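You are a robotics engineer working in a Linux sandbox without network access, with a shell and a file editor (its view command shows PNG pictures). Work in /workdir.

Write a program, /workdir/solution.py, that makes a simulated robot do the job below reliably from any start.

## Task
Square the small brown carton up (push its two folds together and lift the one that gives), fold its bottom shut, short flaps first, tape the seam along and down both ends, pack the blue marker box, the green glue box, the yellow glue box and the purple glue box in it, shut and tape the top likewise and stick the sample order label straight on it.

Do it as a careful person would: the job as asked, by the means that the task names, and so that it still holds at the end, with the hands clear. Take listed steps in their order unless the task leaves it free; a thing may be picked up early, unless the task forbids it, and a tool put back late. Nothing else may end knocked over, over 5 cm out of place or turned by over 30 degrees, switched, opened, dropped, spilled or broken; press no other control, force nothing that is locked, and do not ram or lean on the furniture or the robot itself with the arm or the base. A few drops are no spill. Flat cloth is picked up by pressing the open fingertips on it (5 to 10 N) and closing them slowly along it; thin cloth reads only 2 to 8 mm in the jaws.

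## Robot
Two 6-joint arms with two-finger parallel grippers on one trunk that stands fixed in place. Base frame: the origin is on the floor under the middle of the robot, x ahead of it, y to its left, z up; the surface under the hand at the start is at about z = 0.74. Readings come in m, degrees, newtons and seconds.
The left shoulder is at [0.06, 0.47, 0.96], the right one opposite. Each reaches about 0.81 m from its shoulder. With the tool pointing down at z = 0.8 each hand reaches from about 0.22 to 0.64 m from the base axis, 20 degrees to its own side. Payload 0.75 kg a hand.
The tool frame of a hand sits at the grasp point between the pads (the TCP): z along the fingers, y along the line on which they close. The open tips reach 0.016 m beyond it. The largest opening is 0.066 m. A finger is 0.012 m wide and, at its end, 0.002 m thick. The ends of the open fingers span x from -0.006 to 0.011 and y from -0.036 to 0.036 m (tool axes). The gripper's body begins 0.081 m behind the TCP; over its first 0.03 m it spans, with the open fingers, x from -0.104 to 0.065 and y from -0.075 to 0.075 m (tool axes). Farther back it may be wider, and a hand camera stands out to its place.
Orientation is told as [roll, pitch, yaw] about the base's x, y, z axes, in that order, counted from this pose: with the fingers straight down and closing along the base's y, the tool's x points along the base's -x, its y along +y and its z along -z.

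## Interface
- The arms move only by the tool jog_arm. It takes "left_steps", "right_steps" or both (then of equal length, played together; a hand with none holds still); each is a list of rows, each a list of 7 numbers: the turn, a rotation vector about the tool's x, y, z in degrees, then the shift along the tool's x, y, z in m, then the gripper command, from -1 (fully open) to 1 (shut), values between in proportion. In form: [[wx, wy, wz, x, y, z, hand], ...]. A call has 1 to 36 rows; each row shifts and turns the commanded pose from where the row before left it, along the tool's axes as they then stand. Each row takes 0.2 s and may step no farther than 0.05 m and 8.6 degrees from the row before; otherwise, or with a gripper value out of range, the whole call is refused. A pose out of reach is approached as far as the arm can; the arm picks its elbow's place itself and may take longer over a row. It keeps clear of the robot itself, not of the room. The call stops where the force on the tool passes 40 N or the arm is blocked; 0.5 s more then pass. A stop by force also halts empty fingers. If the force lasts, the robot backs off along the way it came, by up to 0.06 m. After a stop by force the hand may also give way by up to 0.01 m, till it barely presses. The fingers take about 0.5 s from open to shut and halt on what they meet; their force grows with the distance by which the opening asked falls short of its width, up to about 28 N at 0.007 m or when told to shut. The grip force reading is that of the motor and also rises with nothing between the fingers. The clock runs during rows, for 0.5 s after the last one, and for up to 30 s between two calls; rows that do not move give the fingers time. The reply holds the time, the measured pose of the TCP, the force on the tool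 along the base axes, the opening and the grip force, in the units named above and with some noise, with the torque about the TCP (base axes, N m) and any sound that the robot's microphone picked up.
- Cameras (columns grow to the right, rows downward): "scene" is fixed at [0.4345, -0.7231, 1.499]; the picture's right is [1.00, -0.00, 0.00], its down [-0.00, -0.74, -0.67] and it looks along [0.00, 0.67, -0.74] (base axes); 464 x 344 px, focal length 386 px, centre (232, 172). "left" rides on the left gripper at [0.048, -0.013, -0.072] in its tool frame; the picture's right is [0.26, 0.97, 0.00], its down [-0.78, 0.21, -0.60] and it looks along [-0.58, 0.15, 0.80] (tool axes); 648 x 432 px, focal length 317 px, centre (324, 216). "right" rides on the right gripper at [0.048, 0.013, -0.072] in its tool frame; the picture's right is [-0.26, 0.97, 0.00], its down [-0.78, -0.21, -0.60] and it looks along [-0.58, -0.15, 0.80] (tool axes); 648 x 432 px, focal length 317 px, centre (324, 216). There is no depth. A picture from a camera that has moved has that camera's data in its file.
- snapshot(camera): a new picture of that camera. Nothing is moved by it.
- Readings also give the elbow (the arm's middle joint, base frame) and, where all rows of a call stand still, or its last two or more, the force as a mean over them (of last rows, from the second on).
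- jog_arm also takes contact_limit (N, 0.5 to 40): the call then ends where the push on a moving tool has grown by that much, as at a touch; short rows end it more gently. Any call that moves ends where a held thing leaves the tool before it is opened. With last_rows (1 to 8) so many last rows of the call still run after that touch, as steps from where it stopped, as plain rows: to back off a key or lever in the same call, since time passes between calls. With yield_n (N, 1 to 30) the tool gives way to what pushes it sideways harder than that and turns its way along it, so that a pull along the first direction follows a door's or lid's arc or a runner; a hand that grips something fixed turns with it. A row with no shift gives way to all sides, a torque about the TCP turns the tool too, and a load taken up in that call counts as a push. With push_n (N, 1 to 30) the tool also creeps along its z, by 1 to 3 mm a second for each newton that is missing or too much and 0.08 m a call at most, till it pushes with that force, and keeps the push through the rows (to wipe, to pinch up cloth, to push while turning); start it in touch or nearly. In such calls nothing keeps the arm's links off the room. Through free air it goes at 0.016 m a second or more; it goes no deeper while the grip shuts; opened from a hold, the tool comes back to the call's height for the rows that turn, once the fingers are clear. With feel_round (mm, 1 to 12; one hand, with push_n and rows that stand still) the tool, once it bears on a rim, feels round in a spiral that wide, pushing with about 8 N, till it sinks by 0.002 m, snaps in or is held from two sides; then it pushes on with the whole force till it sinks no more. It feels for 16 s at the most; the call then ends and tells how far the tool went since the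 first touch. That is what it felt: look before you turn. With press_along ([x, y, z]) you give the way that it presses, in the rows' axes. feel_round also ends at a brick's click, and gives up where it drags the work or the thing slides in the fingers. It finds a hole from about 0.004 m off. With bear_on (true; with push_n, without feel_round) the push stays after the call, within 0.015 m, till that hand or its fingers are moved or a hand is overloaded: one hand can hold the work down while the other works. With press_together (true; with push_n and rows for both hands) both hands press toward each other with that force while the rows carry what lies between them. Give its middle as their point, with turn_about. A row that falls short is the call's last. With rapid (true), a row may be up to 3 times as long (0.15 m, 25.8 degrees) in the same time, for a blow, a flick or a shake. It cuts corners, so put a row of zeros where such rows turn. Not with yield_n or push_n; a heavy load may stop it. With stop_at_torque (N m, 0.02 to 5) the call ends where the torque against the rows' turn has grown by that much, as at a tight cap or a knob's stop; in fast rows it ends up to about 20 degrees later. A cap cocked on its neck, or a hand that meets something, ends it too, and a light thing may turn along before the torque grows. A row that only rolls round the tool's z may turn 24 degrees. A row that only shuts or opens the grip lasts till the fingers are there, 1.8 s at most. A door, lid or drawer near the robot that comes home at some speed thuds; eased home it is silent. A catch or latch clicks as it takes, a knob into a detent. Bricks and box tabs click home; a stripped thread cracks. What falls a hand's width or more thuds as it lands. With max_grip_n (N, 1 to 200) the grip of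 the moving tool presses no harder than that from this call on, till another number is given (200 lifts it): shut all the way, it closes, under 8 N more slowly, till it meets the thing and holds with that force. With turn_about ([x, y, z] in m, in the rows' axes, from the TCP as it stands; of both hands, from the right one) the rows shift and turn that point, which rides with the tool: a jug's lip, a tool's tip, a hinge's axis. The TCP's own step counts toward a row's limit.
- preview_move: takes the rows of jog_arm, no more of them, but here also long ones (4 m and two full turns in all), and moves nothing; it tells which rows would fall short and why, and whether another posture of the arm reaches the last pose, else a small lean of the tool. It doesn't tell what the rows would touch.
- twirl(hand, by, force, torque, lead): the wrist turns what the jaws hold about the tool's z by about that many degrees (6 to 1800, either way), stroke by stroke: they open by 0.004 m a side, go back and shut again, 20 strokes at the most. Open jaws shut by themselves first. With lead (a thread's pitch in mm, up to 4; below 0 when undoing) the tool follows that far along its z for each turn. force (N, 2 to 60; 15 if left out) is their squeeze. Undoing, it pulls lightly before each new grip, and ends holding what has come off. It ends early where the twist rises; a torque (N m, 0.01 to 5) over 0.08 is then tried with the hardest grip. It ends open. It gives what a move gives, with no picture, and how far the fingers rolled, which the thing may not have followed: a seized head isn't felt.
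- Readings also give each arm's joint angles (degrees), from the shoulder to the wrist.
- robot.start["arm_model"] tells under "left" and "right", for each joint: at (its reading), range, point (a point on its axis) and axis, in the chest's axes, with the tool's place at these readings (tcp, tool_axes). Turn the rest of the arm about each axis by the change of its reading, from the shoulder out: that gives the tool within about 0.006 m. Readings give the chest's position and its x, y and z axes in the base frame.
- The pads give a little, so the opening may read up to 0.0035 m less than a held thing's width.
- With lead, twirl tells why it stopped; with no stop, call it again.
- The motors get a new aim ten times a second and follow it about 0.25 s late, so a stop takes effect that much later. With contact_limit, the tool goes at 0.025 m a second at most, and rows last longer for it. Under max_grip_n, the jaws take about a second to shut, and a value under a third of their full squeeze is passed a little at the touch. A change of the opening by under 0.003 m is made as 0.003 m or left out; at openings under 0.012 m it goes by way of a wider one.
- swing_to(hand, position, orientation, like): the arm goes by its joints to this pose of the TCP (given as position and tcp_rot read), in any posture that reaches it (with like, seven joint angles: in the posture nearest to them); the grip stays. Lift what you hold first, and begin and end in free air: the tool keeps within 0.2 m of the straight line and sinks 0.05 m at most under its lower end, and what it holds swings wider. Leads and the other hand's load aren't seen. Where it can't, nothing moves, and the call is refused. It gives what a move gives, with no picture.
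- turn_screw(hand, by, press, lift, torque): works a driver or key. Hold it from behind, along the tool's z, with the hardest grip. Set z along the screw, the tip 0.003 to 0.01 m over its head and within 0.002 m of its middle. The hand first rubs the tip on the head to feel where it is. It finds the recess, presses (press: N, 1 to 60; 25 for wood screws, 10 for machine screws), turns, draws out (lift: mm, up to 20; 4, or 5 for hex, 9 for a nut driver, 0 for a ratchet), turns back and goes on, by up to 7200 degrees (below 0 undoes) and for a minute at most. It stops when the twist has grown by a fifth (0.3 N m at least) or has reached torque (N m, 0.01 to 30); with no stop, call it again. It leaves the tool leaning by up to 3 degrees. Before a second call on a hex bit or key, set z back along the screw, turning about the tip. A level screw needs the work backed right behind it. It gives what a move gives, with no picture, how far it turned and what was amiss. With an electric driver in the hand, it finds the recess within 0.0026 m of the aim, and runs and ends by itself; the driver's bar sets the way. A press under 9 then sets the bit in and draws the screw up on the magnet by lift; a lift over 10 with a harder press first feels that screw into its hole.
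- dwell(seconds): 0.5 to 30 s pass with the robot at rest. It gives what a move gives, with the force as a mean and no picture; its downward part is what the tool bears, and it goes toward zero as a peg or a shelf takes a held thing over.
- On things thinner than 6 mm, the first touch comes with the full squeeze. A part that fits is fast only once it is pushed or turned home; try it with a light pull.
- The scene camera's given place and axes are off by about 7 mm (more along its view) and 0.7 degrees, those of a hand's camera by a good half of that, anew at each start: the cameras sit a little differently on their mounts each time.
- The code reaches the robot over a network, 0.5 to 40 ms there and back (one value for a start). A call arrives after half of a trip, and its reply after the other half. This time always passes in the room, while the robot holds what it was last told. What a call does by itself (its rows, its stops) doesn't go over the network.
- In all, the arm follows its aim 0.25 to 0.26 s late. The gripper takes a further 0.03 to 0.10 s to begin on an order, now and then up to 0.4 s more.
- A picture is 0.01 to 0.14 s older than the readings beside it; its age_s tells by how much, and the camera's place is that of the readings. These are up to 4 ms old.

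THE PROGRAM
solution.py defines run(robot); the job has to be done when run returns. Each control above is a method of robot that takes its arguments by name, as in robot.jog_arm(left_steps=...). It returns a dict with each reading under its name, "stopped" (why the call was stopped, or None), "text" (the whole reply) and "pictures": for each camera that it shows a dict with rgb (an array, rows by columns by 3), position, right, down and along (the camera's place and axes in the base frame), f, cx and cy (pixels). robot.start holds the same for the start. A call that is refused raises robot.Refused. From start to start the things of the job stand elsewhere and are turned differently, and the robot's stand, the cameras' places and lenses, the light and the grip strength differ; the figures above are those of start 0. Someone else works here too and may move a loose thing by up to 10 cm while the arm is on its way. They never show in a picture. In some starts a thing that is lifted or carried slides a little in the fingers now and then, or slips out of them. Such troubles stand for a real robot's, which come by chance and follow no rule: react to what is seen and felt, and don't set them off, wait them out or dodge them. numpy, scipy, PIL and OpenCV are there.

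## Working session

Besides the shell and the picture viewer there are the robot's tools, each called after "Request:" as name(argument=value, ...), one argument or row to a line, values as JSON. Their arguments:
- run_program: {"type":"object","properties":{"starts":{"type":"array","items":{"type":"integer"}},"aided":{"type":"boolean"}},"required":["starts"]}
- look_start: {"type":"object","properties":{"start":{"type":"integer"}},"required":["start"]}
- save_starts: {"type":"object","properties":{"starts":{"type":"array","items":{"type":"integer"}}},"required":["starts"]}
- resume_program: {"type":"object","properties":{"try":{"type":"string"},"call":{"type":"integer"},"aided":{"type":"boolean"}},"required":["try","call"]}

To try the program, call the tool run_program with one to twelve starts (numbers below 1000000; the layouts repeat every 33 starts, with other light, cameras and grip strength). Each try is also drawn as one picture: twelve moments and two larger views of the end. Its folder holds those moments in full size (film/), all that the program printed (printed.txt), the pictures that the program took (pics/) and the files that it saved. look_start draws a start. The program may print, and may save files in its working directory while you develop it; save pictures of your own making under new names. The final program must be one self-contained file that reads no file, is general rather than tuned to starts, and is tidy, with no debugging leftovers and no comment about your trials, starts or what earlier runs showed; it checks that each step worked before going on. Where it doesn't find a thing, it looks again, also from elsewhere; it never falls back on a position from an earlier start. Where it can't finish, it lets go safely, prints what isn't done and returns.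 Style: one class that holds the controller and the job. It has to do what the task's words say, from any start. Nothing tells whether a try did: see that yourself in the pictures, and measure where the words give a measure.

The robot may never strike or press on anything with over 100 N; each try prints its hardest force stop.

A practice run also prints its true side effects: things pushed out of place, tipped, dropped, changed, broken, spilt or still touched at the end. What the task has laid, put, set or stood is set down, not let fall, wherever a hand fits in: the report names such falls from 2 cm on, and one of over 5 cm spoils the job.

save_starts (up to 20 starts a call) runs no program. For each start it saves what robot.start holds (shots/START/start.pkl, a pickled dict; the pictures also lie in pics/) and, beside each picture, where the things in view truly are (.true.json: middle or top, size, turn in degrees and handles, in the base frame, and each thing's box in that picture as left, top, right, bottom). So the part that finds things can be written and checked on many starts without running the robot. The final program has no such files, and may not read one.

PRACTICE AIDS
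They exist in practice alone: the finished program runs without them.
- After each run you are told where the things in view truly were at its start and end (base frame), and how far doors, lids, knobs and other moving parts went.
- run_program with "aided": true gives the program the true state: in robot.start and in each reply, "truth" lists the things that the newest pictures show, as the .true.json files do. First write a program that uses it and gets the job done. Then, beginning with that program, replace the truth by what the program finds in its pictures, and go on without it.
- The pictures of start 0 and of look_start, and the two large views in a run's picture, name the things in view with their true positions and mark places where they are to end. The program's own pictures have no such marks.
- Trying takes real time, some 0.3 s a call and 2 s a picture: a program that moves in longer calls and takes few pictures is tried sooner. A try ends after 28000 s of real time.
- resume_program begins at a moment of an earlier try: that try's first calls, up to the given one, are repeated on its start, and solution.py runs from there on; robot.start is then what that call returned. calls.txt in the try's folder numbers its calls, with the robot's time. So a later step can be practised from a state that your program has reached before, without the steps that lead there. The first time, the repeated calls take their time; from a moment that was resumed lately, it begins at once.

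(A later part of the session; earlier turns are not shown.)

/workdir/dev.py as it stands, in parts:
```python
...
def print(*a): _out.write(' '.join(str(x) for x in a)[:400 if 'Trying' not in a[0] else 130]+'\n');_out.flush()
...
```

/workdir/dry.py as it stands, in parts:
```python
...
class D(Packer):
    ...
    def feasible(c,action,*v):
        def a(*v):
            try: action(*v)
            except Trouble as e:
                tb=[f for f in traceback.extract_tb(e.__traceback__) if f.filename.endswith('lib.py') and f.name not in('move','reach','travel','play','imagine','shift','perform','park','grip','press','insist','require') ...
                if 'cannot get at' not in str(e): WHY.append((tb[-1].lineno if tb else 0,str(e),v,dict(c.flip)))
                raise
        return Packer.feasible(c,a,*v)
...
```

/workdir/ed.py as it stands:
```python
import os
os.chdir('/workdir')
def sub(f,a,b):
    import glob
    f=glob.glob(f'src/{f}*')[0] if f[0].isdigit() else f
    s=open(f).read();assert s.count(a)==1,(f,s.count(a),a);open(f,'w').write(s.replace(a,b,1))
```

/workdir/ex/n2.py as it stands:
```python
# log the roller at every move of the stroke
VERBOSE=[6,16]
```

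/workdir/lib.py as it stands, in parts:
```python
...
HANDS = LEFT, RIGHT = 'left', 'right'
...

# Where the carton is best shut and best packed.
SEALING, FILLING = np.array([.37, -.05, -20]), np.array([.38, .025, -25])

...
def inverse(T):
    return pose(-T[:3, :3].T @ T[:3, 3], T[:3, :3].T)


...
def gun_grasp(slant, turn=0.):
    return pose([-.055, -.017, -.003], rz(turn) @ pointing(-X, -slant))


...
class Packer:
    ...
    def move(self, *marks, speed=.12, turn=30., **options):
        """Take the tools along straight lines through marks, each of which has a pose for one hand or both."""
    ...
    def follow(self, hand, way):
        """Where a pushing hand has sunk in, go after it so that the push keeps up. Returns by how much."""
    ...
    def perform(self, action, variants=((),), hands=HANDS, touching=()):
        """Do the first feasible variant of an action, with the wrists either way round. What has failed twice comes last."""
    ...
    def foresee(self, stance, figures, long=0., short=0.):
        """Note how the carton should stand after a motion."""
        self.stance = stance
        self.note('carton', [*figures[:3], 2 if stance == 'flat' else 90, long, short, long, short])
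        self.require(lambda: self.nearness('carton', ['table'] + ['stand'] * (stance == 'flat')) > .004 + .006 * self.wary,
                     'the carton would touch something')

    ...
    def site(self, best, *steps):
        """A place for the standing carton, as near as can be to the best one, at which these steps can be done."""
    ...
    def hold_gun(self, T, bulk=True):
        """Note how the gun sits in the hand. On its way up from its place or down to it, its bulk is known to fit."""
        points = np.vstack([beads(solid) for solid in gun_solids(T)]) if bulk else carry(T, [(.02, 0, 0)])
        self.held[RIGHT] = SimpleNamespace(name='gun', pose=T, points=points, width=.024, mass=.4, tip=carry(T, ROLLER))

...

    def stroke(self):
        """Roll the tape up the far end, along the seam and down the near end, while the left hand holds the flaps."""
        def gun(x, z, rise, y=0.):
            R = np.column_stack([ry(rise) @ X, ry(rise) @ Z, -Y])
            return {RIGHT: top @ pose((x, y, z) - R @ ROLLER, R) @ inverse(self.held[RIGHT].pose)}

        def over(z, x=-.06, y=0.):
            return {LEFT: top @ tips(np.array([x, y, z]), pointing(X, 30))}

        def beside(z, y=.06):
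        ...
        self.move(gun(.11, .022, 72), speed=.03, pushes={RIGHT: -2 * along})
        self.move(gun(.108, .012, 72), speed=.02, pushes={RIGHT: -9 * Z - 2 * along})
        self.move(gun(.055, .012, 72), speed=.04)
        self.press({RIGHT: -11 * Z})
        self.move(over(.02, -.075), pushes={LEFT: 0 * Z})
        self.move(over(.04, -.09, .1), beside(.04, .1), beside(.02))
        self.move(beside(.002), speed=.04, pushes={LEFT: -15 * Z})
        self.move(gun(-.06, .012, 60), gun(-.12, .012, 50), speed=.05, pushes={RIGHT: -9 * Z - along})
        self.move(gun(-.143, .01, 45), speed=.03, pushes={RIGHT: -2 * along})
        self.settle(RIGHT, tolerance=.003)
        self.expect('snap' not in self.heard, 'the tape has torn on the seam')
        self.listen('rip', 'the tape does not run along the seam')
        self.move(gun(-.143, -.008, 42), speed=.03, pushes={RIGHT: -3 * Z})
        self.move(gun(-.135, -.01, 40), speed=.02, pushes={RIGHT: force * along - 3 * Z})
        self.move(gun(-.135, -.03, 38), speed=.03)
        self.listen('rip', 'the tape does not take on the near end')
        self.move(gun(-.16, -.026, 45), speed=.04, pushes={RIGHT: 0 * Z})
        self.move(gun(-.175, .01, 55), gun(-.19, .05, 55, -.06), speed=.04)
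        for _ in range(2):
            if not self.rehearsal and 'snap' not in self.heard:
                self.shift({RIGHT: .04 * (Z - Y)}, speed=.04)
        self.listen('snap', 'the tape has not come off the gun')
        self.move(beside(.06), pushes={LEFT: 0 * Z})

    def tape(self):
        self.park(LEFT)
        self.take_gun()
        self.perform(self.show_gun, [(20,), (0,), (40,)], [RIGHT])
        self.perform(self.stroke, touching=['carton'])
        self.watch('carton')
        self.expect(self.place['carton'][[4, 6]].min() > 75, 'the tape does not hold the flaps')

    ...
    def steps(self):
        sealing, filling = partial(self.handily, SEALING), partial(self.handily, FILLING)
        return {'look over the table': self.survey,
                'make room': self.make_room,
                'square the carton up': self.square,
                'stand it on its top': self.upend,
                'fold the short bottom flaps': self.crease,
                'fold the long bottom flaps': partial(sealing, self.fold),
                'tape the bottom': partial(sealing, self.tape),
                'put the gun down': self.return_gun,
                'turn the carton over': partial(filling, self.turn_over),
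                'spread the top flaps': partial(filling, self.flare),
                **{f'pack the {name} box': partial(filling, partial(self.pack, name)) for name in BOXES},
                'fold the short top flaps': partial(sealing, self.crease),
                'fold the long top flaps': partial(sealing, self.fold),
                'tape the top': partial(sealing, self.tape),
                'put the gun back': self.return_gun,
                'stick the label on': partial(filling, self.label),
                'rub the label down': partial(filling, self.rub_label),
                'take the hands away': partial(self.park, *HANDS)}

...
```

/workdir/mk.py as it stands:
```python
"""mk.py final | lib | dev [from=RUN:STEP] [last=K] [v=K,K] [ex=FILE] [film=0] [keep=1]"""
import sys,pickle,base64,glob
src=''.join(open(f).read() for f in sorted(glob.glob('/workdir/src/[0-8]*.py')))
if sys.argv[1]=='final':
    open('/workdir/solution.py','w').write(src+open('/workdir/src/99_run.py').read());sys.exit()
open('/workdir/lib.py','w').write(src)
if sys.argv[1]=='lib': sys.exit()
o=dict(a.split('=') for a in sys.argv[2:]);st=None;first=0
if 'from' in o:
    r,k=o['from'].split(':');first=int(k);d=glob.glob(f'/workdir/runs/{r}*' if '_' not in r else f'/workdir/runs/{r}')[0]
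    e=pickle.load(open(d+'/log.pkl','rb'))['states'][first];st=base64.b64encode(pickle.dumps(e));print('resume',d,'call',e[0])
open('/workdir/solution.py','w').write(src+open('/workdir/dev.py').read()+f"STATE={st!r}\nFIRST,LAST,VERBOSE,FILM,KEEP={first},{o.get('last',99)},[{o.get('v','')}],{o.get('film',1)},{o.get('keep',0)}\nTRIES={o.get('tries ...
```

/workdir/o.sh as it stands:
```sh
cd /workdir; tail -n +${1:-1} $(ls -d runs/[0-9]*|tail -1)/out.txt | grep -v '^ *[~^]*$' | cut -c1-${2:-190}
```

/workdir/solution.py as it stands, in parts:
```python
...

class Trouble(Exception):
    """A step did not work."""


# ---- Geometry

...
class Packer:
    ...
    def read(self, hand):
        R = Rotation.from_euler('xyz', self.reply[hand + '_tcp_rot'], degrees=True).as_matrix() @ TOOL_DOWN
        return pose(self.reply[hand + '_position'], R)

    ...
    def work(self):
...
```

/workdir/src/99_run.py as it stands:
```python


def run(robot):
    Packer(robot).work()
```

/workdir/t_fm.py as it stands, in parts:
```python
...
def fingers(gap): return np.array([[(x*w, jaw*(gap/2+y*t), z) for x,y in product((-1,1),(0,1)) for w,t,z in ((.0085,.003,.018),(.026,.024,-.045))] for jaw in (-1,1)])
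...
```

```bash
cd /workdir && grep -n "def gun_solids" -A22 src/06_solid.py; grep -n "def gun_grasp" -A8 src/*.py; python3 - <<'E'
from ed import *
sub('60','def stroke(self):\n        """Roll the tape up the far end, along the seam and down the near end, while the left hand holds the flaps."""','''def stroke(self, lower):
        """Roll the tape up the far end, along the seam and down the near end, while the left hand holds the flaps.
        The lower the handle is at the near end, the less the push twists the gun in the fingers."""''')
sub('60','gun(-.143, .01, 45)','gun(-.143, .01, 45 - .7 * lower)')
sub('60','gun(-.143, -.008, 42)','gun(-.143, -.008, 42 - lower)')
sub('60','gun(-.135, -.01, 40)','gun(-.135, -.01, 40 - lower)')
sub('60','self.move(gun(-.135, -.03, 38), speed=.03)','self.move(gun(-.135 + self.follow(RIGHT, along), -.03, 38 - lower), speed=.03)')
sub('60','gun(-.16, -.026, 45)','gun(-.16, -.026, 45 - lower)')
sub('60',"self.perform(self.stroke, touching=['carton'])","self.perform(self.stroke, [(20,), (14,), (8,), (0,)], touching=['carton'])")
E
python3 mk.py dev from=114_start137:6 last=6 ex=ex/n2.py tries=1; grep -n "def handily" -A28 src/50_carton.py
```

```text
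79:def gun_solids(T):
80-    return [cuboid(T, (.13, .024, .03), (-.088, -.017, 0)), cuboid(T, (.104, .104, .058), (.039, .0075, 0)),
81-            cuboid(T @ pose((.117, -.035, 0), rz(-15)), (.074, .04, .058))]
82-
83-
84-def leaflet_solids(points):
85-    """The leaflet leans back by 35 degrees behind the work. It is placed by the points that were seen on it."""
86-    x, y, z = points[(np.abs(points - (.8, 0, .91)) < (.25, .6, .08)).all(1)].T
87-    if len(x) < 20:
88-        return [block([.62, -.4, 0], [2, .4, 1.02])]
89-    foot = x - (z - TABLE) * sin(35) / cos(35)
90-    line = least_squares(lambda c: c[0] + c[1] * y - foot, [np.median(foot), 0], loss='cauchy', f_scale=.005)
91-    middle = np.percentile(y[np.abs(line.fun) <= np.median(np.abs(line.fun))], [1, 99]).mean()
92-    return [cuboid(flat_pose(line.x @ [1, middle], middle, -atan(line.x[1], 1)) @ pose(R=ry(35)), (.03, .5, .34), (.01, 0, .17))]
93-
94-
95-def carton_pose(stance, figures):
96-    """The middle of the carton's tube, with x along its length and z toward the end that is to be shut."""
97-    x, y, yaw, shear = figures[:4]
98-    if stance in ('flat', 'lying'):
99-        return flat_pose(x, y, yaw, TABLE + BOARD + WIDTH / 2 * sin(shear) + .003 * cos(shear) ** 2) @ pose(R=rx(90))
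100-    return flat_pose(x, y, yaw, TABLE + HEIGHT / 2 + (LONG_FLAP if stance == 'upended' else BOARD / 2))
101-
src/06_solid.py:71:def gun_grasp(slant, turn=0.):
src/06_solid.py-72-    return pose([-.055, -.017, -.003], rz(turn) @ pointing(-X, -slant))
src/06_solid.py-73-
src/06_solid.py-74-
src/06_solid.py-75-def label_grasp(turn, dip, yaw, x=0., z=0.):
src/06_solid.py-76-    return pose((x, 0, z), ry(dip) @ rz(yaw)) @ tips(np.zeros(3), frame(X, -turn * Y))
src/06_solid.py-77-
src/06_solid.py-78-
src/06_solid.py-79-def gun_solids(T):
resume /workdir/runs/114_start137 call 166
69:    def handily(self, best, step):
70-        """Do a step on the standing carton. If it stands badly for that, free the hands and slide it first."""
71-        if not self.feasible(step):
72-            self.free_hands()
73-            self.slide(self.site(best, step))
74-        step()
75-
76-    def feel_table(self):
77-        """Lower both hands in small steps till they sink no more."""
78-        hands = () if self.rehearsal else HANDS
79-        for _ in range(7):
80-            if hands:
81-                before = {h: self.tool(h)[2, 3] for h in hands}
82-                self.shift({h: -.002 * Z for h in hands})
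83-                hands = [h for h in hands if before[h] - self.tool(h)[2, 3] > .0004]
84-
85-    def square(self):
86-        """Push the folds together, lift the right one, and bend the walls beyond square so that they stay there.
87-
88-        Where the right arm would not reach, the left hand slides the carton toward it on the way.
89-        """
90-        def left(out, z=0.):
91-            return {LEFT: T @ tips(np.array([-.2425 - out, 0, floor[LEFT] + z + .0015]), pointing(X, 45) @ rz(turn))}
92-
93-        def right(radius, angle, tilt, z=0., pivot=0.):
94-            return {RIGHT: T @ corner((pivot, 0, floor[RIGHT] + BOARD + z) + radius * ry(-angle) @ X, pointing(-X, tilt))}
95-
96-        def top(angle, z=0.):
97-            return {LEFT: T @ tips((-.18, 0, BOARD + z) + WIDTH * ry(-angle) @ X, pointing(X, 0) @ rz(turn))}
```

Request:
resume_program(
  try="114_start137",
  call=166,
  aided=true,
)

```text
start 137: the program ran to its end; ended at 434 s after 82 calls; force stops 0; side effects: sample gun is still touched; picture: runs/116_start137/film.png
truly, at the start (base frame, m): blue marker box middle [0.618, 0.383, 0.76], turned 100.0 degrees; small brown carton inside top [0.301, 0.062, 0.828], turned -75.0 degrees; green glue box middle [0.552, 0.028, 0.761], turned -62.0 degrees; yellow glue box middle [0.323, 0.302, 0.754], turned -103.0 degrees; purple glue box middle [0.266, 0.462, 0.754], turned 16.0 degrees; sample order label middle [0.385, -0.283, 0.815], turned -86.0 degrees; small brown carton back wall middle [0.387, -0.091, 0.752], turned to 178.0 degrees (shut 90.0, open 0.0); small brown carton back bottom flap middle [0.297, -0.115, 0.752], turned to 0.0 degrees (shut 90.0, open 0.0); small brown carton back top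 flap middle [0.478, -0.067, 0.752], turned to 0.0 degrees (shut 90.0, open 0.0); small brown carton front bottom flap middle [0.254, 0.049, 0.742], turned to 0.0 degrees (shut 90.0, open 0.0); small brown carton left wall middle [0.335, 0.107, 0.749], turned to 2.0 degrees (shut 90.0, open 0.0); small brown carton left top flap middle [0.422, 0.13, 0.749], turned to 0.0 degrees (shut 90.0, open 0.0); small brown carton left bottom flap middle [0.248, 0.084, 0.749], turned to 0.0 degrees (shut 90.0, open 0.0); small brown carton front top flap middle [0.435, 0.097, 0.742], turned to 0.0 degrees (shut 90.0, open 0.0); label feeder middle [0.411, -0.281, 0.777], turned -86.0 degrees
truly, at the end (base frame, m): small brown carton middle [0.335, -0.128, 0.876], turned -20.0 degrees; blue marker box middle [0.618, 0.383, 0.76], turned 100.0 degrees; small brown carton inside top [0.364, -0.046, 0.921], turned -20.0 degrees; green glue box middle [0.401, 0.557, 0.761], turned -90.0 degrees; yellow glue box middle [0.304, 0.558, 0.754], turned 179.0 degrees; purple glue box middle [0.266, 0.462, 0.754], turned 16.0 degrees; sample order label middle [0.385, -0.283, 0.815], turned -86.0 degrees; blue tape gun middle [0.365, -0.401, 1.086], turned 161.0 degrees; small brown carton back bottom flap middle [0.384, -0.007, 0.927], turned to 90.6 degrees (shut 90.0, open 0.0); small brown carton left bottom flap middle [0.291, -0.021, 0.913], turned to 104.3 degrees (shut 90.0, open 0.0); small brown carton back wall middle [0.398, 0.034, 0.876], turned to 91.9 degrees (shut 90.0, open 0.0); small brown carton left wall middle [0.252, -0.006, 0.876], turned to 88.1 degrees (shut 90.0, open 0.0); small brown carton front bottom flap middle [0.349, -0.087, 0.927], turned to 90.6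 degrees (shut 90.0, open 0.0); small brown carton right bottom flap middle [0.442, -0.072, 0.915], turned to 101.3 degrees (shut 90.0, open 0.0); label feeder middle [0.411, -0.281, 0.777], turned -86.0 degrees; small brown carton back top flap middle [0.398, 0.033, 0.783], turned to 1.4 degrees (shut 90.0, open 0.0)
truly, parts that move: small brown carton back wall turns from 90 (shut) to 0 (open) degrees: 178 at the start, 91.8 to 178 on the way, 91.9 at the end; small brown carton back bottom flap turns from 90 (shut) to 0 (open) degrees: 0 at the start, 0 to 90.6 on the way, 90.6 at the end; small brown carton back top flap turns from 90 (shut) to 0 (open) degrees: 0 at the start, -0.1 to 2.4 on the way, 1.4 at the end; small brown carton front bottom flap turns from 90 (shut) to 0 (open) degrees: 0 at the start, 0 to 90.6 on the way, 90.6 at the end; small brown carton left wall turns from 90 (shut) to 0 (open) degrees: 2 at the start, 2 to 88.2 on the way, 88.1 at the end; small brown carton left top flap turns from 90 (shut) to 0 (open) degrees: 0 at the start, 0 to 0 on the way, 0 at the end; small brown carton left bottom flap turns from 90 (shut) to 0 (open) degrees: 0 at the start, 0 to 104.3 on the way, 104.3 at the end; small brown carton front top flap turns from 90 (shut) to 0 (open) degrees: 0 at the start, -0.2 to 2.7 on the way, 1.4 at the end
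```

```bash
cd /workdir && ./o.sh | grep -E 'roller|heard|Try|do |STOP' | cut -c1-210
```

```text
  do action [50, 0] [0]
[182]  R(435,-506,856) e(2,0,-4) F(0,-1,-8) g22| roller(389,-326,-85) model(391,-322,-86) B(336,-130,876) y-19 t90 BB52 FB52 RB101 
  do show_gun [20] [0]
  inspect 189 (3,0,-2,1,-1,0) 0.81 186 true roller(-1,-4,3) centre(-1,-3,-1)
  do stroke [20] [0, 0]
[200]  R(510,-84,1088) e(1,4,-8) F(9,7,0) g22| roller(148,-7,-43) model(148,1,-42) B(337,-127,876) y-19 t90 BB91 FB91 LB104 LW88 RB101 
[203]  R(497,-83,1094) e(2,-1,-1) F(10,6,0) g22| roller(138,-7,-36) model(138,-1,-35) B(337,-127,876) y-19 t90 BB91 FB91 LB104 LW88 RB101 
    204 heard: rip
[206]  R(488,-78,1097) e(-5,4,2) F(13,4,0) g22| roller(136,-5,-34) model(122,4,-33) B(337,-127,876) y-19 t90 BB91 FB91 LB104 LW88 RB101 
[207] follow 2 R(488,-78,1097) e(-5,4,2) F(13,4,0) g22| roller(136,-5,-34) model(122,4,-33) B(337,-127,876) y-19 t90 BB91 FB91 LB104 LW88 RB101 
    208 heard: rip
[209]  R(476,-72,1123) e(-4,5,-1) F(4,-2,-9) g22| roller(137,-5,-6) model(120,5,-6) B(337,-127,877) y-19 t90 BB91 FB91 LB104 LW88 RB101 
[211]  R(468,-71,1150) e(3,1,1) F(8,6,0) g22| roller(137,-4,21) model(133,3,23) B(337,-127,876) y-19 t90 BB91 FB91 LB104 LW88 RB101 
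[214]  R(442,-62,1144) e(-3,4,-5) F(7,7,1) g22| roller(106,-8,14) model(102,0,16) B(337,-127,876) y-19 t90 BB91 FB91 LB104 LW88 RB101 
    215 heard: rip
[216]  R(439,-64,1141) e(-5,1,1) F(5,5,7) g22| roller(103,-8,10) model(100,0,13) B(337,-127,876) y-19 t90 BB91 FB91 LB104 LW88 RB101 
    217 heard: rip, rip
[218]  R(391,-48,1140) e(-2,0,1) F(5,4,7) g22| roller(54,-7,10) model(51,0,13) B(337,-127,876) y-19 t90 BB91 FB91 LB104 LW88 RB101 
    226 heard: rip, rip, rip, rip
[227]  R(159,35,1112) e(-1,2,-2) F(1,-6,0) g22| roller(-117,-4,10) model(-124,1,9) B(334,-130,876) y-20 t90 BB91 FB91 FT3 LB104 LW88 RB101 
[229]  R(89,57,1070) e(-1,0,0) F(2,-7,-6) g22| roller(-143,-4,6) model(-146,0,8) B(334,-130,876) y-20 t90 BB91 FB91 FT3 LB104 LW88 RB101 
[231]  R(73,62,1022) e(0,-1,-4) F(1,0,-1) g22| roller(-141,-5,-16) model(-145,-1,-16) B(334,-130,876) y-20 t90 BB91 FB91 FT3 LB104 LW88 RB101 
    232 heard: rip
[233]  R(81,59,1015) e(4,-2,-4) F(-4,1,-2) g22| roller(-135,-8,-28) model(-131,-5,-15) B(334,-130,876) y-20 t90 BB91 FB91 FT3 LB104 LW88 RB101 
[234] follow 0 R(81,59,1015) e(4,-2,-4) F(-4,1,-2) g22| roller(-135,-8,-28) model(-131,-5,-15) B(334,-130,876) y-20 t90 BB91 FB91 FT3 LB104 LW88 RB101 
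    235 heard: rip
[236]  R(80,61,989) e(6,-2,-3) F(-4,1,-3) g23| roller(-135,-7,-52) model(-129,-4,-35) B(334,-130,876) y-20 t90 BB91 FB91 FT3 LB104 LW88 RB101 
[238]  R(62,67,1011) e(0,0,-6) F(0,0,-7) g23| roller(-166,-4,-48) model(-159,-1,-32) B(334,-130,876) y-20 t90 BB91 FB91 FT3 LB104 LW88 RB101 
    239 heard: snap
[240]  R(90,-3,1157) e(1,3,-4) F(-2,8,-1) g23| roller(-203,-63,36) model(-190,-58,47) B(334,-130,876) y-20 t90 BB91 FB91 FT3 LB104 LW88 RB101 
```

```bash
cd /workdir && sed -n 1,84p src/50_carton.py; cat dry.py
```

```text
    # ---- The carton

    def rim(self):
        """The middle of the upper end of the standing carton."""
        return carton_pose(self.stance, self.place['carton']) @ pose(HEIGHT / 2 * Z)

    def foresee(self, stance, figures, long=0., short=0.):
        """Note how the carton should stand after a motion."""
        self.stance = stance
        self.note('carton', [*figures[:3], 2 if stance == 'flat' else 90, long, short, long, short])
        self.require(lambda: self.nearness('carton', ['table'] + ['stand'] * (stance == 'flat')) > .004 + .006 * self.wary,
                     'the carton would touch something')

    def drag(self, goal):
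        """Slide the flat carton under the fingertips of both hands."""
        def slide(across, tilt):
            def at(figures, z):
                points = {h: carry(flat_pose(*figures), (-.15 * SIDE[h], across, .011 + z)) for h in HANDS}
                return {h: tips(p, pointing(unit((p - SHOULDER[h]) * [1, 1, 0]), tilt)) for h, p in points.items()}

            self.gap = {h: .004 for h in HANDS}
            self.reach(at(self.place['carton'][:3], .06))
            self.confirm('carton')
            way = np.linspace(self.place['carton'][:3], goal, 4)
            self.move(at(way[0], .001), speed=.06)
            self.press({h: -7 * Z for h in HANDS})
            self.move(*(at(figures, .001) for figures in way[1:]), speed=.04, turn=10)
            self.move(at(goal, .06), pushes={h: 0 * Z for h in HANDS})
            for figures in way[2:]:
                self.foresee('flat', figures)

        self.perform(slide, product((-.04, 0, .04), (0, 9)), touching=['carton'])
        self.watch('carton')

    def site(self, best, *steps):
        """A place for the standing carton, as near as can be to the best one, at which these steps can be done."""
        def workable(figures, wary):
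            self.wary = wary
            self.foresee(self.stance, figures, *self.place['carton'][4:6])
            for step in steps:
                step()

        best = np.maximum(best, (self.table[0, 0] + .045, -1, -90))
        places = best + np.array(list(product((0, .015, .03), np.arange(-3, 5) * .015, (0, 5, -5, 10))))
        places = sorted(places, key=lambda f: norm((f - best) * [1, 1, .003]))[:50]
        return next((f for wary in (1, .4, 0) for f in places if self.feasible(workable, f, wary)), best)

    def slide(self, goal):
        """Slide the standing carton to a goal between the open fingers of both hands."""
        def action(*tilts):
            def at(figures, out=0., up=0.):
                T = flat_pose(*figures, self.rim()[2, 3] - .03 + up)
                return {h: T @ corner(SIDE[h] * (.0883 + out) * Y, pointing(-SIDE[h] * Y, tilt)) for h, tilt in zip(HANDS, tilts)}

            start, self.gap = self.place['carton'], {h: OPEN for h in HANDS}
            self.reach(at(start[:3], .045, .03))
            self.confirm('carton')
            self.move(at(start[:3], .02), at(start[:3]), speed=.05)
            self.press({h: -6 * SIDE[h] * self.rim()[:3, 1] for h in HANDS})
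            self.move(*(at(figures) for figures in np.linspace(start[:3], goal, 4)[1:]), speed=.04, turn=10)
            self.press({h: 0 * Z for h in HANDS})
            self.move(at(goal, .02), at(goal, .045, .03), speed=.05)
            self.foresee(self.stance, goal, *start[4:6])

        self.perform(action, product((78, 68, 58), repeat=2), touching=['carton'])
        self.watch('carton')

    def handily(self, best, step):
        """Do a step on the standing carton. If it stands badly for that, free the hands and slide it first."""
        if not self.feasible(step):
            self.free_hands()
            self.slide(self.site(best, step))
        step()

    def feel_table(self):
        """Lower both hands in small steps till they sink no more."""
        hands = () if self.rehearsal else HANDS
        for _ in range(7):
            if hands:
                before = {h: self.tool(h)[2, 3] for h in hands}
                self.shift({h: -.002 * Z for h in hands})
                hands = [h for h in hands if before[h] - self.tool(h)[2, 3] > .0004]

"""kinematic dry run of the whole job on layouts; everything goes as foreseen"""
import lib,sys,json,glob,pickle,time,traceback,os
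from lib import *
np.set_printoptions(precision=3,suppress=True,linewidth=220)
def layout(s):
    T={}
    for f in glob.glob(f'shots/{s}/pics/*.true.json'):
        for t in json.load(open(f))['things']: T[t['name']]=t
    for f in glob.glob(f'runs/065_start{s}/views.pkl'): T.update(pickle.load(open(f,'rb'))[1])
    if os.path.exists('layouts.pkl'): T.update(pickle.load(open('layouts.pkl','rb')).get(s,{}).get('T',{}))
    return T
from t_v import truth
class D(Packer):
    def __init__(c,s):
        Packer.__init__(c,SimpleNamespace(start={h+k:v for h in HANDS for k,v in(('_tcp_rot',[0,0,0]),('_position',[0,0,0]),('_joint angles',[0]*7),('_finger_gap',.005))}))
        c.goal={h:REST for h in HANDS};T=layout(s);c.why={};c.adrift={h:False for h in HANDS};c.moved=[]
        c.mount={h:pose([.048,-.013*SIDE[h],-.072],frame([-.58,.15*SIDE[h],.8],[.26*SIDE[h],.97,0])) for h in HANDS}
        for n in('carton','gun','label',*BOXES):
            try: f=truth(T,n)
            except (IndexError,KeyError):
                if n!='gun': raise Trouble('no '+n)
                f=np.array([.45,-.58,0])
            if n in('label','gun'): f[2]=wrap(f[2],180)
            c.note(n,np.r_[f,2,0,0,0,0] if n=='carton' else f)
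        P=np.vstack([np.vstack(c.world[n]) for n in c.world if n in c.place and n!='gun'])
        dy=np.clip(c.place['carton'][1]+.085,-.1,.12)
        c.home=dict(c.place);c.table=block([P[:,0].min()-.03,-.7,0],[.8,max(P[:,1].max()+.01,.47),1]);c.world['leaflet']=[cuboid(flat_pose(max(.62,c.place['carton'][0]+.25),0,0)@pose(R=ry(35)),(.03,.5,.34),(.01,0,.17))]
        L=pickle.load(open('layouts.pkl','rb')).get(s) if os.path.exists('layouts.pkl') else None
        if os.path.exists(f'/tmp/sv{s}.pkl'): L=pickle.load(open(f'/tmp/sv{s}.pkl','rb'))
        if L: c.table=L['table'];c.world['leaflet']=L['world']['leaflet']
    def survey(c): pass
    def call(c,*a,**k): pass
    def expect(c,good,t):
        if 'no room' in t and not good: raise Trouble(t)
    def joints(c,h): return c.goal[h]
    def tool(c,h): return c.target(h)
    def confirm(c,*a): pass
    def inspect(c,*a,**k): return True
    def find_label(c): c.park(RIGHT);return np.zeros(3)
    def look_inside(c,n):
        if not c.rehearsal: c.gap[LEFT]=OPEN;c.travel({LEFT:c.vantage(LEFT,c.rim()[:3,3],np.array([-.02,.03,.33]))})
        c.seen=getattr(c,'seen',0)+(not c.rehearsal)
        return .03 if c.seen>3 and n=='purple' else PACKING[n][0][0]
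    def route(c,h,end,k):
        d=c.clearance(h,end)
        if d<.012: c.moved.append(f'T{c.title[:14]}{h[0]}{d*1e3:.0f}')
        return Packer.route(c,h,end,k)
    def picture(c,h): pass
    def align_scene(c): pass
    def feel_table(c): pass
    def recognise(c,*a): return True
    def slide(c,g):
        if not c.rehearsal: c.moved.append('slide'+c.title[:9]+str(np.round(g,3)))
        Packer.slide(c,g)
    def put_aside(c,n):
        if c.rehearsal: return Packer.put_aside(c,n)
        WHY.clear();c.moved.append('?'+n[0]+str(np.round(c.place[n],2)));Packer.put_aside(c,n);c.moved.pop();c.moved.append(n[0])
    def pick(c,n,*g):
        if not c.rehearsal and (len(g)>3 and (g[0]%180 or g[2] or g[3] or not 0<g[1]<30)): c.moved.insert(0,n[0]+str(g).replace(' ',''))
        Packer.pick(c,n,*g)
    def tow(c,n,*g):
        if not c.rehearsal: c.moved.insert(0,'TOW'+n[0]+str(np.round(g,2)))
        Packer.tow(c,n,*g)
    def probe(c,m): c.move(m,speed=.08)
    def play(c,paths,hold=1,gaps=None,pushes=None,**o):
        if c.rehearsal: return c.imagine(paths,gaps or {})
        c.gap.update(gaps or {})
        for h in paths: c.goal[h]=paths[h][-1]
    def joints(c,h): return getattr(c,'goal',{h:REST})[h]
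    def imagine(c,paths,gaps):
        try: Packer.imagine(c,paths,gaps)
        except Trouble as e:
            x=''
            for h in paths:
                q=np.array(paths[h])
                if h in str(e) and 'limits' in str(e): x='torque' if c.strength(h,q).min()<0 else str(np.round(q[np.minimum(leeway(q)-2.5,np.abs(q[:,4])-10).argmin()]))
                if h in str(e) and 'touch' in str(e):
                    ce,r=c.body(h,q);x=str({n:(float(round(d.min(),3)),int(d.min(0).argmin())-len(r)) for n in c.world if n not in c.touching for d in [distance(ce,c.world[n])-r] if d.min()<.001})
            raise Trouble(str(e)+' '+x)
    def feasible(c,action,*v):
        def a(*v):
            try: action(*v)
            except Trouble as e:
                tb=[f for f in traceback.extract_tb(e.__traceback__) if f.filename.endswith('lib.py') and f.name not in('move','reach','travel','play','imagine','shift','perform','park','grip','press','insist','require')]
                if 'cannot get at' not in str(e): WHY.append((tb[-1].lineno if tb else 0,str(e),v,dict(c.flip)))
                raise
        return Packer.feasible(c,a,*v)
WHY=[]
SRC=open('lib.py').read().split('\n')
def go(s,verbose=6,start=None,stop=None):
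    t0=time.time()
    try: c=D(s)
    except Trouble as e: return f'{s} {e}'
    o=f'{s:2d} '
    for title,step in c.steps().items():
        WHY.clear();c.title=title
        try: step()
        except Trouble as e:
            o+=f'{c.moved} FAIL {title}: {e}';seen=set()
            for l,w,v,fl in sorted(WHY,key=lambda w:-w[0]):
                if (l,w[:22]) not in seen and len(seen)<verbose: seen.add((l,w[:22]));o+=f'\n      {SRC[l-1].strip()[:70]} | {w} {list(fl.values())}'
            return o
        if title in('make room','fold the short bottom flaps','fold the short top flaps'): o+='%.2f,%.2f,%.0f '%tuple(c.place['carton'][:3])
    return o+' '.join(c.moved)+' ok %.0fs'%(time.time()-t0)
if __name__=='__main__':
    from multiprocessing import Pool
    S=[int(a) for a in sys.argv[1:]] or range(33)
    with Pool(2) as p:
        ok=[]
        for o in p.imap(partial(go,verbose=6 if len(S)<4 else 2),S):
            if ' ok ' in o and len(S)>8 and 'slide' not in o and '(' not in o and 'TOW' not in o: ok.append(o[:2]+'/'+o.split()[-1])
            else: print(o,flush=True)
        print('ok',*ok)
```

```bash
cd /workdir && python3 mk.py lib && cat > t_st2.py <<'E'
import dry,lib
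from dry import *
def best(stance,pl):
    for d in 20,14,8,0:
        for fl in product((0,1),repeat=2):
            c=C;c.foresee(stance,np.array(pl),52,100);c.flip=dict(zip(HANDS,fl))
            if c.feasible(c.stroke,d): return d
    return -1
C=c=D(18);c.world={k:v for k,v in c.world.items() if k in('table','stand')};c.touching=['carton'];c.hold_gun(inverse(gun_grasp(54)));c.gap[RIGHT]=0
for stance in 'upright','upended':
  for yaw in -20,-25:
    print(stance,yaw)
    for x in .36,.37,.38,.39,.40:
        print(x,[best(stance,(x,y,yaw)) for y in(-.08,-.05,-.025,0,.025,.05)])
E
OMP_NUM_THREADS=1 python3 t_st2.py; for r in 114_start119 114_start137 114_start131 114_start159; do grep -E "^== 1[3-6]|do action|see.*carton" runs/$r/out.txt | awk '/== 13/{p=1} p' | head -14 | cut -c1-100; done
```

```text
upright -20
0.36 [-1, -1, -1, -1, -1, -1]
0.37 [8, 8, 8, 8, -1, -1]
0.38 [20, 20, 20, 8, -1, -1]
0.39 [20, 20, 20, -1, -1, -1]
0.4 [20, 20, 20, -1, -1, -1]
upright -25
0.36 [0, 0, 0, -1, -1, -1]
0.37 [14, 14, 0, -1, -1, -1]
0.38 [20, 14, 0, -1, -1, -1]
0.39 [20, 14, 0, -1, -1, -1]
0.4 [-1, 20, 0, -1, -1, -1]
upended -20
0.36 [20, 20, 20, 8, -1, -1]
0.37 [20, 20, 20, 14, -1, -1]
0.38 [20, 20, 20, -1, -1, -1]
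0.39 [-1, 20, 20, -1, -1, -1]
0.4 [-1, 20, -1, -1, -1, -1]
upended -25
0.36 [20, 20, 8, -1, -1, -1]
0.37 [-1, 20, 8, -1, -1, -1]
0.38 [-1, 20, 8, -1, -1, -1]
0.39 [-1, -1, 8, -1, -1, -1]
0.4 [-1, -1, 8, -1, -1, -1]
== 13 pack the blue box n452 t849
== 14 fold the short top flaps n476 t888
  do action [0, 18] [0, 0]
  see 489 carton  (367,-51,-20,91,-20,100,-16,100) moved(-3,-1,0) err(-3,0,0) 0.96 273
== 15 fold the long top flaps n491 t922
  do action [48] [0, 0]
  see 502 carton  (368,-52,-20,91,55,100,60,100) moved(1,0,0) err(-2,-1,0) 0.97 314
== 16 tape the top n504 t944
  do action [50, 0] [0]
  see 555 carton  (366,-51,-20,90,86,100,85,100) moved(-2,1,0) err(-3,-1,0) 0.99 170
  do action [50, 0.015, 0] [0]
  do action [1, 45, 0] [0]
  do action [] [0]
== 13 pack the blue box n444 t858
== 14 fold the short top flaps n464 t894
  do action [0, 18] [0, 0]
  see 477 carton  (372,-48,-20,91,-20,100,-19,100) moved(2,2,0) err(2,2,2) 0.97 368
== 15 fold the long top flaps n479 t923
  do action [48] [0, 0]
  see 490 carton  (372,-48,-21,91,55,100,57,100) moved(1,-1,0) err(2,2,0) 0.96 353
== 16 tape the top n492 t945
  do action [50, 0] [0]
  see 553 carton  (371,-48,-21,90,87,100,87,100) moved(-1,0,0) err(1,1,1) 0.99 178
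  see 597 carton  (373,-48,-20,90,86,100,87,100) moved(1,0,0) err(1,1,1) 0.99 174
  do action [50, 0, 0] [0]
  do action [1, 38, 0] [0]
  do action [] [0]
== 13 pack the blue box n432 t807
== 14 fold the short top flaps n457 t846
  do action [0, 18] [0, 0]
  see 470 carton  (368,-47,-20,91,-17,99,-17,100) moved(-2,3,0) err(5,1,0) 0.91 277
== 15 fold the long top flaps n472 t881
  do action [48] [0, 0]
  see 483 carton  (369,-47,-20,91,55,100,54,100) moved(1,0,0) err(5,0,0) 0.99 350
== 16 tape the top n485 t903
  do action [50, 0] [0]
  see 536 carton  (369,-47,-20,90,85,100,91,100) moved(0,0,0) err(7,-1,0) 0.99 188
  do action [50, 0, 0] [0]
  do action [1, 15, 0] [0]
  do action [] [0]
== 13 pack the blue box n410 t740
== 14 fold the short top flaps n432 t785
  do action [0, 18] [0, 0]
  see 445 carton  (368,-49,-20,91,-17,100,-22,100) moved(-2,1,0) err(3,-6,0) 0.98 308
== 15 fold the long top flaps n447 t813
  do action [48] [0, 0]
  see 458 carton  (369,-49,-20,91,53,101,57,100) moved(1,0,0) err(4,-6,0) 0.96 368
== 16 tape the top n460 t835
  do action [50, 0] [0]
  see 512 carton  (369,-49,-20,90,87,100,87,100) moved(-1,0,0) err(4,-7,0) 0.99 196
  do action [50, 0, 9] [0]
  do action [1, 15, 0] [0]
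  do action [] [0]
```

```bash
cd /workdir && grep -n "SEALING\|FILLING" src/*.py | cut -c1-170; python3 - <<'E'
from ed import *
sub('00',"""# Where the carton is best shut and best packed.
SEALING, FILLING = np.array([.37, -.05, -20]), np.array([.38, .025, -25])""","""# Where the carton best stands while its bottom is shut, while it is packed and while its top is shut.
SEALING, FILLING, CLOSING = np.array([(.37, -.05, -20), (.38, .025, -25), (.386, -.055, -20)])""")
sub('80',"sealing, filling = partial(self.handily, SEALING), partial(self.handily, FILLING)","sealing, filling, closing = (partial(self.handily, best) for best in (SEALING, FILLING, CLOSING))")
sub('80',"'fold the short top flaps': partial(sealing,","'fold the short top flaps': partial(closing,")
sub('80',"'fold the long top flaps': partial(sealing,","'fold the long top flaps': partial(closing,")
sub('80',"'tape the top': partial(sealing,","'tape the top': partial(closing,")
E
python3 mk.py lib; OMP_NUM_THREADS=1 timeout 560 python3 dry.py 0 3 5 9 12 15 18 20 27 31
```

```text
src/00_head.py:59:SEALING, FILLING = np.array([.37, -.05, -20]), np.array([.38, .025, -25])
src/40_boxes.py:103:                  cuboid(flat_pose(*FILLING), (.14, .3, .1), .14 * Y), *disc(flat_pose(*FILLING), .175, .1, (0, 0, 0))]
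src/50_carton.py:212:        goal = SEALING if self.rehearsal else self.site(SEALING, self.fold, self.tape)
src/50_carton.py:258:            goal = start + share * (np.maximum(FILLING, (self.table[0, 0] + .045, -1, -90)) - start)
src/80_job.py:5:        sealing, filling = partial(self.handily, SEALING), partial(self.handily, FILLING)
 3 0.41,-0.05,-100 0.37,-0.05,-20 0.37,-0.05,-20 g(-25,35,-12,0.025) b y g Ttape the topr5 ok 15s
 5 0.47,0.05,-72 0.37,-0.05,-20 0.37,-0.05,-20 g(180,-30,0,0) y g ok 44s
 9 0.39,0.01,-100 0.37,-0.05,-20 0.37,-0.05,-20 TOWy[0.   0.   0.04 0.   0.  ] p g y b y ok 22s
15 0.43,-0.05,-90 0.37,-0.05,-20 0.37,-0.05,-20 b(180,-30,0,0) y b ok 14s
20 0.41,0.15,-80 0.37,-0.05,-20 0.37,-0.05,-20 g p b slideturn the [  0.38   0.06 -25.  ] Ttape the topr8 ok 62s
ok  0/11s 12/7s 18/7s 27/19s 31/28s
```

```bash
cd /workdir && sed -n 84,330p src/50_carton.py
```

```text
    def square(self):
        """Push the folds together, lift the right one, and bend the walls beyond square so that they stay there.

        Where the right arm would not reach, the left hand slides the carton toward it on the way.
        """
        def left(out, z=0.):
            return {LEFT: T @ tips(np.array([-.2425 - out, 0, floor[LEFT] + z + .0015]), pointing(X, 45) @ rz(turn))}

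        def right(radius, angle, tilt, z=0., pivot=0.):
            return {RIGHT: T @ corner((pivot, 0, floor[RIGHT] + BOARD + z) + radius * ry(-angle) @ X, pointing(-X, tilt))}

        def top(angle, z=0.):
            return {LEFT: T @ tips((-.18, 0, BOARD + z) + WIDTH * ry(-angle) @ X, pointing(X, 0) @ rz(turn))}

        def span():
            return norm(carry(self.tool(LEFT), TIP * Z) - carry(self.tool(RIGHT), (-.006, 0, TIP)))

        def action(late, slide, way):
            nonlocal T, turn, floor
            T, turn, floor, self.gap = start, way, {h: 0. for h in HANDS}, {LEFT: 0, RIGHT: OPEN}
            self.reach({**left(.032, .07), **right(.164, shear, early, .07)})
            self.confirm('carton')
            low = {**left(.032), **right(.164, 2, early)}
            self.move({h: shifted(low[h], .004 * Z) for h in HANDS}, speed=.06)
            self.feel_table()
            floor, table = {h: (self.tool(h) - low[h])[2, 3] + .0005 for h in HANDS}, self.tool(LEFT)[2, 3]
            self.move({**left(.032, .002), **right(.164, shear, early)}, speed=.04)
            for out in .025, .016, .007, -.002:
                floor[LEFT] += max(0, table + .002 - self.tool(LEFT)[2, 3])
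                self.move(left(out, .002), speed=.03)
            self.shift({LEFT: (table + .0005 - self.tool(LEFT)[2, 3]) * Z})
            if shear < 12:
                self.foresee('flat', [*carry(T, (WIDTH - LENGTH) / 2 * X)[:2], heading(T)])
                shut = span()
                for angle, radius in (4.5, .394), (8, .39), (11, .385), (12, .376):
                    self.move(right(radius, angle, early + 2, pivot=-.241), speed=.04)
                    if span() < shut - .005:
                        break
                else:
                    self.move(right(.4, 7, early, pivot=-.241), right(.165, 6, early), right(.19, 4, early), left(.015, .01), speed=.04)
                    self.expect(False, 'the carton does not open')
            marks, foot = [], inverse(T) @ self.target(LEFT)
            for angle in range(max(35, 10 * int(shear / 10) + 15), 96, 10):
                T = start @ pose(np.interp(angle, [25, 65], [0, slide]) * X)
                marks.append({LEFT: T @ foot, **right(.16, angle, np.interp(angle, [35, 95], [30, late]))})
            self.move(*marks, speed=.05)
            self.move(right(.157, 97, late), speed=.03)
            self.move({**left(.03, .01), **right(.157, 99, late)}, left(.1, .08), left(.12, .2), top(98, .04), speed=.1)
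            self.move(top(98), speed=.05)
            self.press({LEFT: -15 * Z})
            self.move({**top(107), **right(.165, 106, late)}, speed=.05)
            self.shift({RIGHT: .06 * T[:3, 0] + .08 * Z})
            self.move(top(118), top(129, -.002), speed=.05, pushes={LEFT: -5 * Z})
            self.call('dwell', seconds=4)
            self.move(top(120), top(110), top(100), top(90), top(90, .05), speed=.08, pushes={LEFT: 0 * Z})
            self.foresee('lying', [*carry(T, -LENGTH / 2 * X)[:2], heading(T)])

        shear, T, turn, floor = self.place['carton'][3], None, None, None
        start = flat_pose(*self.place['carton'][:3]) @ pose(((LENGTH - WIDTH * cos(shear)) / 2 + .018) * X)
        early = (33, 37, 30)[self.tries % 3]
        if shear < 78:
            if self.stance == 'flat' and not self.rehearsal and not self.feasible(self.square):
                self.make_room()
                return self.square()
            self.perform(action, product((28, 36), (0, .03, .06), (90, -90)), touching=['carton', 'table'])
            self.watch('carton')
        return self.expect(self.place['carton'][3] > 78, 'the carton is not square')

    def upend(self):
        """Take the carton by its short bottom flaps and stand it on its top flaps."""
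        def action(up, lean, *end):
            def at(angle, lift=0., back=0.):
                start, share = self.place['carton'], angle / 90
                p = (1 - share) * carry(carton_pose('lying', start), .117 * Z)[:2] + share * np.array(end)
                T = flat_pose(*p, (1 - share) * start[2] - 90 * share, TABLE + .254 * sin(angle) + .0883 * cos(angle) + lift)
                R = pointing(Y, 90 - lean)
                return {h: T @ pose(R=rx(-angle)) @ pose((-.1215 * SIDE[h], 0, up) - back * R[:, 2], R) for h in HANDS}

            self.gap = {h: .04 for h in HANDS}
            self.reach(at(0, back=.07))
            self.confirm('carton')
            self.move(at(0, back=.04))
            self.settle(*HANDS)
            self.move(at(0), speed=.06)
            self.grip({h: 0 for h in HANDS})
            self.move(*(at(angle, .02) for angle in range(0, 91, 15)), speed=.1)
            self.move(at(90), speed=.04)
            self.grip({h: .03 for h in HANDS})
            self.shift({h: .04 * Z - .03 * X for h in HANDS})
            self.foresee('upended', [*end, -90])

        grasps = (0, 27), (0, 32), (.025, 27), (.05, 20), (.04, 27)
        ends = [x for x in (.385, .365, .345, .325) if x > min(.38, self.table[0, 0] + .07)]
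        if self.stance != 'upended':
            self.square()
            self.perform(action, [(*grasp, x, 0) for grasp in grasps for x in ends], touching=['carton'])
            self.watch('carton')
        self.expect(self.stance == 'upended', 'the carton does not stand')

    def crease(self):
        """Fold both short flaps in, pinch them against their walls, and take the carton by them to where it can be shut."""
        def action(*leans):
            def at(x, z, gap=OPEN):
                mark = {}
                for hand, lean in zip(HANDS, leans):
                    point = np.array([SIDE[hand] * (x - .1215 - gap / 2), lean / 400 - .02, z - BOARD])
                    mark[hand] = self.rim() @ tips(point, pointing(Y, lean * np.interp(x, [-.05, .04], [2, 1])))
                return mark

            self.gap = {h: OPEN for h in HANDS}
            self.reach(at(-.05, .1))
            self.confirm('carton')
            self.move(at(-.05, .06), *(at(.055 * sin(a) - .004 * cos(a), .055 * cos(a) + .004 * sin(a)) for a in (-15, 0, 20, 40, 60, 80, 95)),
                      at(.05, -.022), speed=.06)
            self.expect(all(self.tool(h)[2, 3] < self.target(h)[2, 3] + .015 for h in HANDS), 'a short flap is not folded in')
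            self.insist(at(.005, -.022, .008), gaps={h: 0 for h in HANDS}, speed=.02, max_grip_n=200)
            self.call('dwell', seconds=3)
            pinched = self.rehearsal or all(.0038 < self.opening(h) < .012 for h in HANDS)
            start, marks = self.place['carton'], []
            for figures in np.linspace(start[:3], goal if pinched else start[:3], 5):
                self.foresee(self.stance, figures, start[4], 100)
                marks.append(at(.005, -.012 if self.stance == 'upended' else -.02, .008))
            self.move(*marks, at(.005, -.02, .008), speed=.08)
            self.insist(at(.052, -.022), gaps={h: OPEN for h in HANDS}, speed=.03)
            self.move(at(.052, .02), at(-.03, .03))
            self.expect(pinched, 'something is in the way of a short flap')

        goal = SEALING if self.rehearsal else self.site(SEALING, self.fold, self.tape)
        self.perform(action, product((0, 10), (18, 22)), touching=['carton'])
        self.watch('carton')

    def insist(self, mark, **options):
        """A move in which the fingers may lose their touch with the work."""
        for _ in range(4):
            try:
                return self.move(mark, **options)
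            except Trouble as trouble:
                if 'left the tool' not in str(trouble):
                    raise
        raise Trouble('the fingers keep losing their hold')

    def fold(self):
        """Fold both long flaps in at once, and hold them down till their creases have taken it."""
        def action(most):
            def at(a, z=0.):
                p = rx(a) @ (0, .002, .062) + (0, .0865, z + .002)
                tilt = np.interp(a, [0, 70], [20, most])
                return {h: self.rim() @ corner(p * (1, SIDE[h], 1), pointing(-SIDE[h] * Y, tilt)) for h in HANDS}

            first, self.gap = min(self.place['carton'][[4, 6]].min(), 0) - 18, {h: OPEN for h in HANDS}
            self.reach(at(first, .05))
            self.confirm('carton')
            self.move(at(first))
            self.move(*(at(a) for a in np.linspace(first, 92, 9)[1:]), speed=.05)
            self.call('dwell', seconds=4)
            self.move(at(75), at(50), at(30), at(30, .04), speed=.08)
            self.foresee(self.stance, self.place['carton'], 52, 100)

        self.perform(action, [(48,), (44,), (40,)], touching=['carton'])
        self.watch('carton')
        self.expect(self.place['carton'][[4, 6]].min() > 35, 'the long flaps do not stay in')

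    def turn_over(self):
        """Clamp the carton by its long walls. The right hand rolls it over, with the left fingertips for a pivot."""
        def action(share):
            def at(angle, lift=0., out=0.):
                z = max(.106 * cos(angle), -.0845 * cos(angle)) + .1233 * abs(sin(angle)) + lift
                T = flat_pose(*(start + angle / 180 * (goal - start)), TABLE + z)
                down, dip = ry(angle) @ -Z, np.interp(angle, [0, 60, 120, 180], [7, 0, 0, -9])
                return {LEFT: T @ tips((.0883 + out) * Y, pointing(-Y, 81)),
                        RIGHT: T @ tips(-(.0883 + out) * Y, frame(Y * cos(dip) + down * sin(dip), -down) @ rz(12))}

            start, across, self.gap = self.place['carton'][:3], self.rim()[:3, 1], {LEFT: 0, RIGHT: OPEN}
            goal = start + share * (np.maximum(FILLING, (self.table[0, 0] + .045, -1, -90)) - start)
            self.reach(at(0, .04, .035))
            self.confirm('carton')
            self.move(at(0, 0, .02), at(0, 0, .006))
            self.settle(*HANDS)
            self.move(at(0), speed=.03)
            self.press({h: -14 * SIDE[h] * across for h in HANDS})
            self.move(at(0, .02), speed=.04)
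            self.move(*(at(angle, .02) for angle in range(15, 181, 15)), speed=.08, turn=25)
            self.move(at(180, -.001), speed=.03)
            self.press({h: 0 * Z for h in HANDS})
            self.move(at(180, 0, .015), at(180, .04, .035), speed=.05)
            self.foresee('upright', goal)

        if self.stance != 'upright':
            self.perform(action, [(1,), (.5,), (0,)], touching=['carton'])
            self.watch('carton')

    def flare(self):
        """Bend the top flaps outward, so that there is room for the hand between them."""
        def action(side, half, flap, turns):
            def at(a, up=0., back=0.):
                return {h: self.rim() @ tips(SIDE[h] * side * (half + flap * sin(a) + .031 - back) + (flap * cos(a) - .018 + up) * Z, R)
                        for h, R in zip(HANDS, turns)}

            self.gap = {h: OPEN for h in HANDS}
            self.reach(at(0, .04, .015))
            self.confirm('carton')
            self.move(at(0, 0, .015))
            self.move(at(0), at(12), at(25), at(38), speed=.05)
            self.call('dwell', seconds=3)
            self.move(at(15), at(15, .04))

        self.perform(partial(action, Y, .0865, LONG_FLAP), [([pointing(-X, -t)] * 2,) for t in (10, 18)], touching=['carton'])
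        self.foresee('upright', self.place['carton'], -19)
        self.perform(partial(action, -X, .1215, SHORT_FLAP), [([pointing(-Y, 0), pointing(Y, t)],) for t in (25, 32, 39)],
                     touching=['carton'])
        self.foresee('upright', self.place['carton'], -19, -19)
        self.watch('carton')
```

```bash
cd /workdir && python3 - <<'E'
from ed import *
sub('50',"        goal = SEALING if self.rehearsal else self.site(SEALING, self.fold, self.tape)\n","        best = SEALING if self.stance == 'upended' else CLOSING\n        goal = best if self.rehearsal else self.site(best, self.fold, self.tape)\n")
E
python3 mk.py lib; OMP_NUM_THREADS=1 timeout 570 python3 dry.py 0 1 2 3 4 6 7 8 10 11 12 13 14 15 16 17 18 19
```

```text
 3 0.41,-0.05,-100 0.37,-0.05,-20 0.39,-0.06,-20 g(-25,35,-12,0.025) b y g Ttape the topr5 ok 15s
10 0.41,-0.03,-100 0.37,-0.05,-20 0.39,-0.06,-20 b(0,10,12,0) g b y p ok 17s
15 0.43,-0.05,-90 0.37,-0.05,-20 0.39,-0.06,-20 b(180,-30,0,0) y b ok 13s
17 0.43,-0.05,-90 0.37,-0.05,-20 0.39,-0.06,-20 b(0,45,0,0) p g b ok 9s
ok  0/10s  1/12s  2/44s  4/23s  6/28s  7/36s  8/15s 11/13s 12/6s 13/12s 14/11s 16/18s 18/8s 19/67s
```

```bash
cd /workdir && grep -n "class Trouble" -B3 -A4 src/*.py; python3 - <<'E'
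from ed import *
import glob
f=[f for f in glob.glob('src/*.py') if 'class Trouble' in open(f).read()][0]
s=open(f).read()
s=s.replace('''

class Trouble(Exception):
    """A step did not work."""
''','''
# What is raised where a step does not work.
Trouble = RuntimeError
''')
open(f,'w').write(s)
sub('80',"            except Trouble as trouble:\n                print(f'Trying","            except (Trouble, ValueError) as trouble:\n                print(f'Trying")
E
python3 mk.py lib; python3 mk.py final; sed -n 70,86p solution.py; python3 -m pyflakes solution.py; wc solution.py
```

```text
src/05_math.py-1-
src/05_math.py-2-
src/05_math.py:3:class Trouble(Exception):
src/05_math.py-4-    """A step did not work."""
src/05_math.py-5-
src/05_math.py-6-
src/05_math.py-7-# ---- Geometry
STAGES = [('flat', 2, 0, 0), ('lying', 25, 0, 0), ('lying', 50, 0, 0), ('lying', 85, 0, 0),
          *((stance, 90, *flaps) for stance in ('upended', 'upright') for flaps in ((0, 0), (0, 100), (52, 100), (90, 100)))]
LOOSENESS = {'flat': [.01] * 5, 'lying': [10, 3, 3, 3, 3], 'upended': [3, 15, 15, 15, 15], 'upright': [.5, 15, 15, 15, 15]}

# Colours: least and most hue, and least saturation.
COLOURS = {'brown': (15, 47, .2), 'orange': (12, 42, .42), 'yellow': (43, 70, .22), 'green': (120, 180, .23),
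           'purple': (250, 330, .14), 'blue': (200, 240, .35), 'table': (180, 225, .13)}
CELL = .005
GRID = np.stack(np.meshgrid(np.arange(.1, 1.05, CELL), np.arange(-.75, .75, CELL), indexing='ij'), -1)

# What is raised where a step does not work.
Trouble = RuntimeError


# ---- Geometry
 1919 11881 97410 solution.py
python3.13: No module named pyflakes
```

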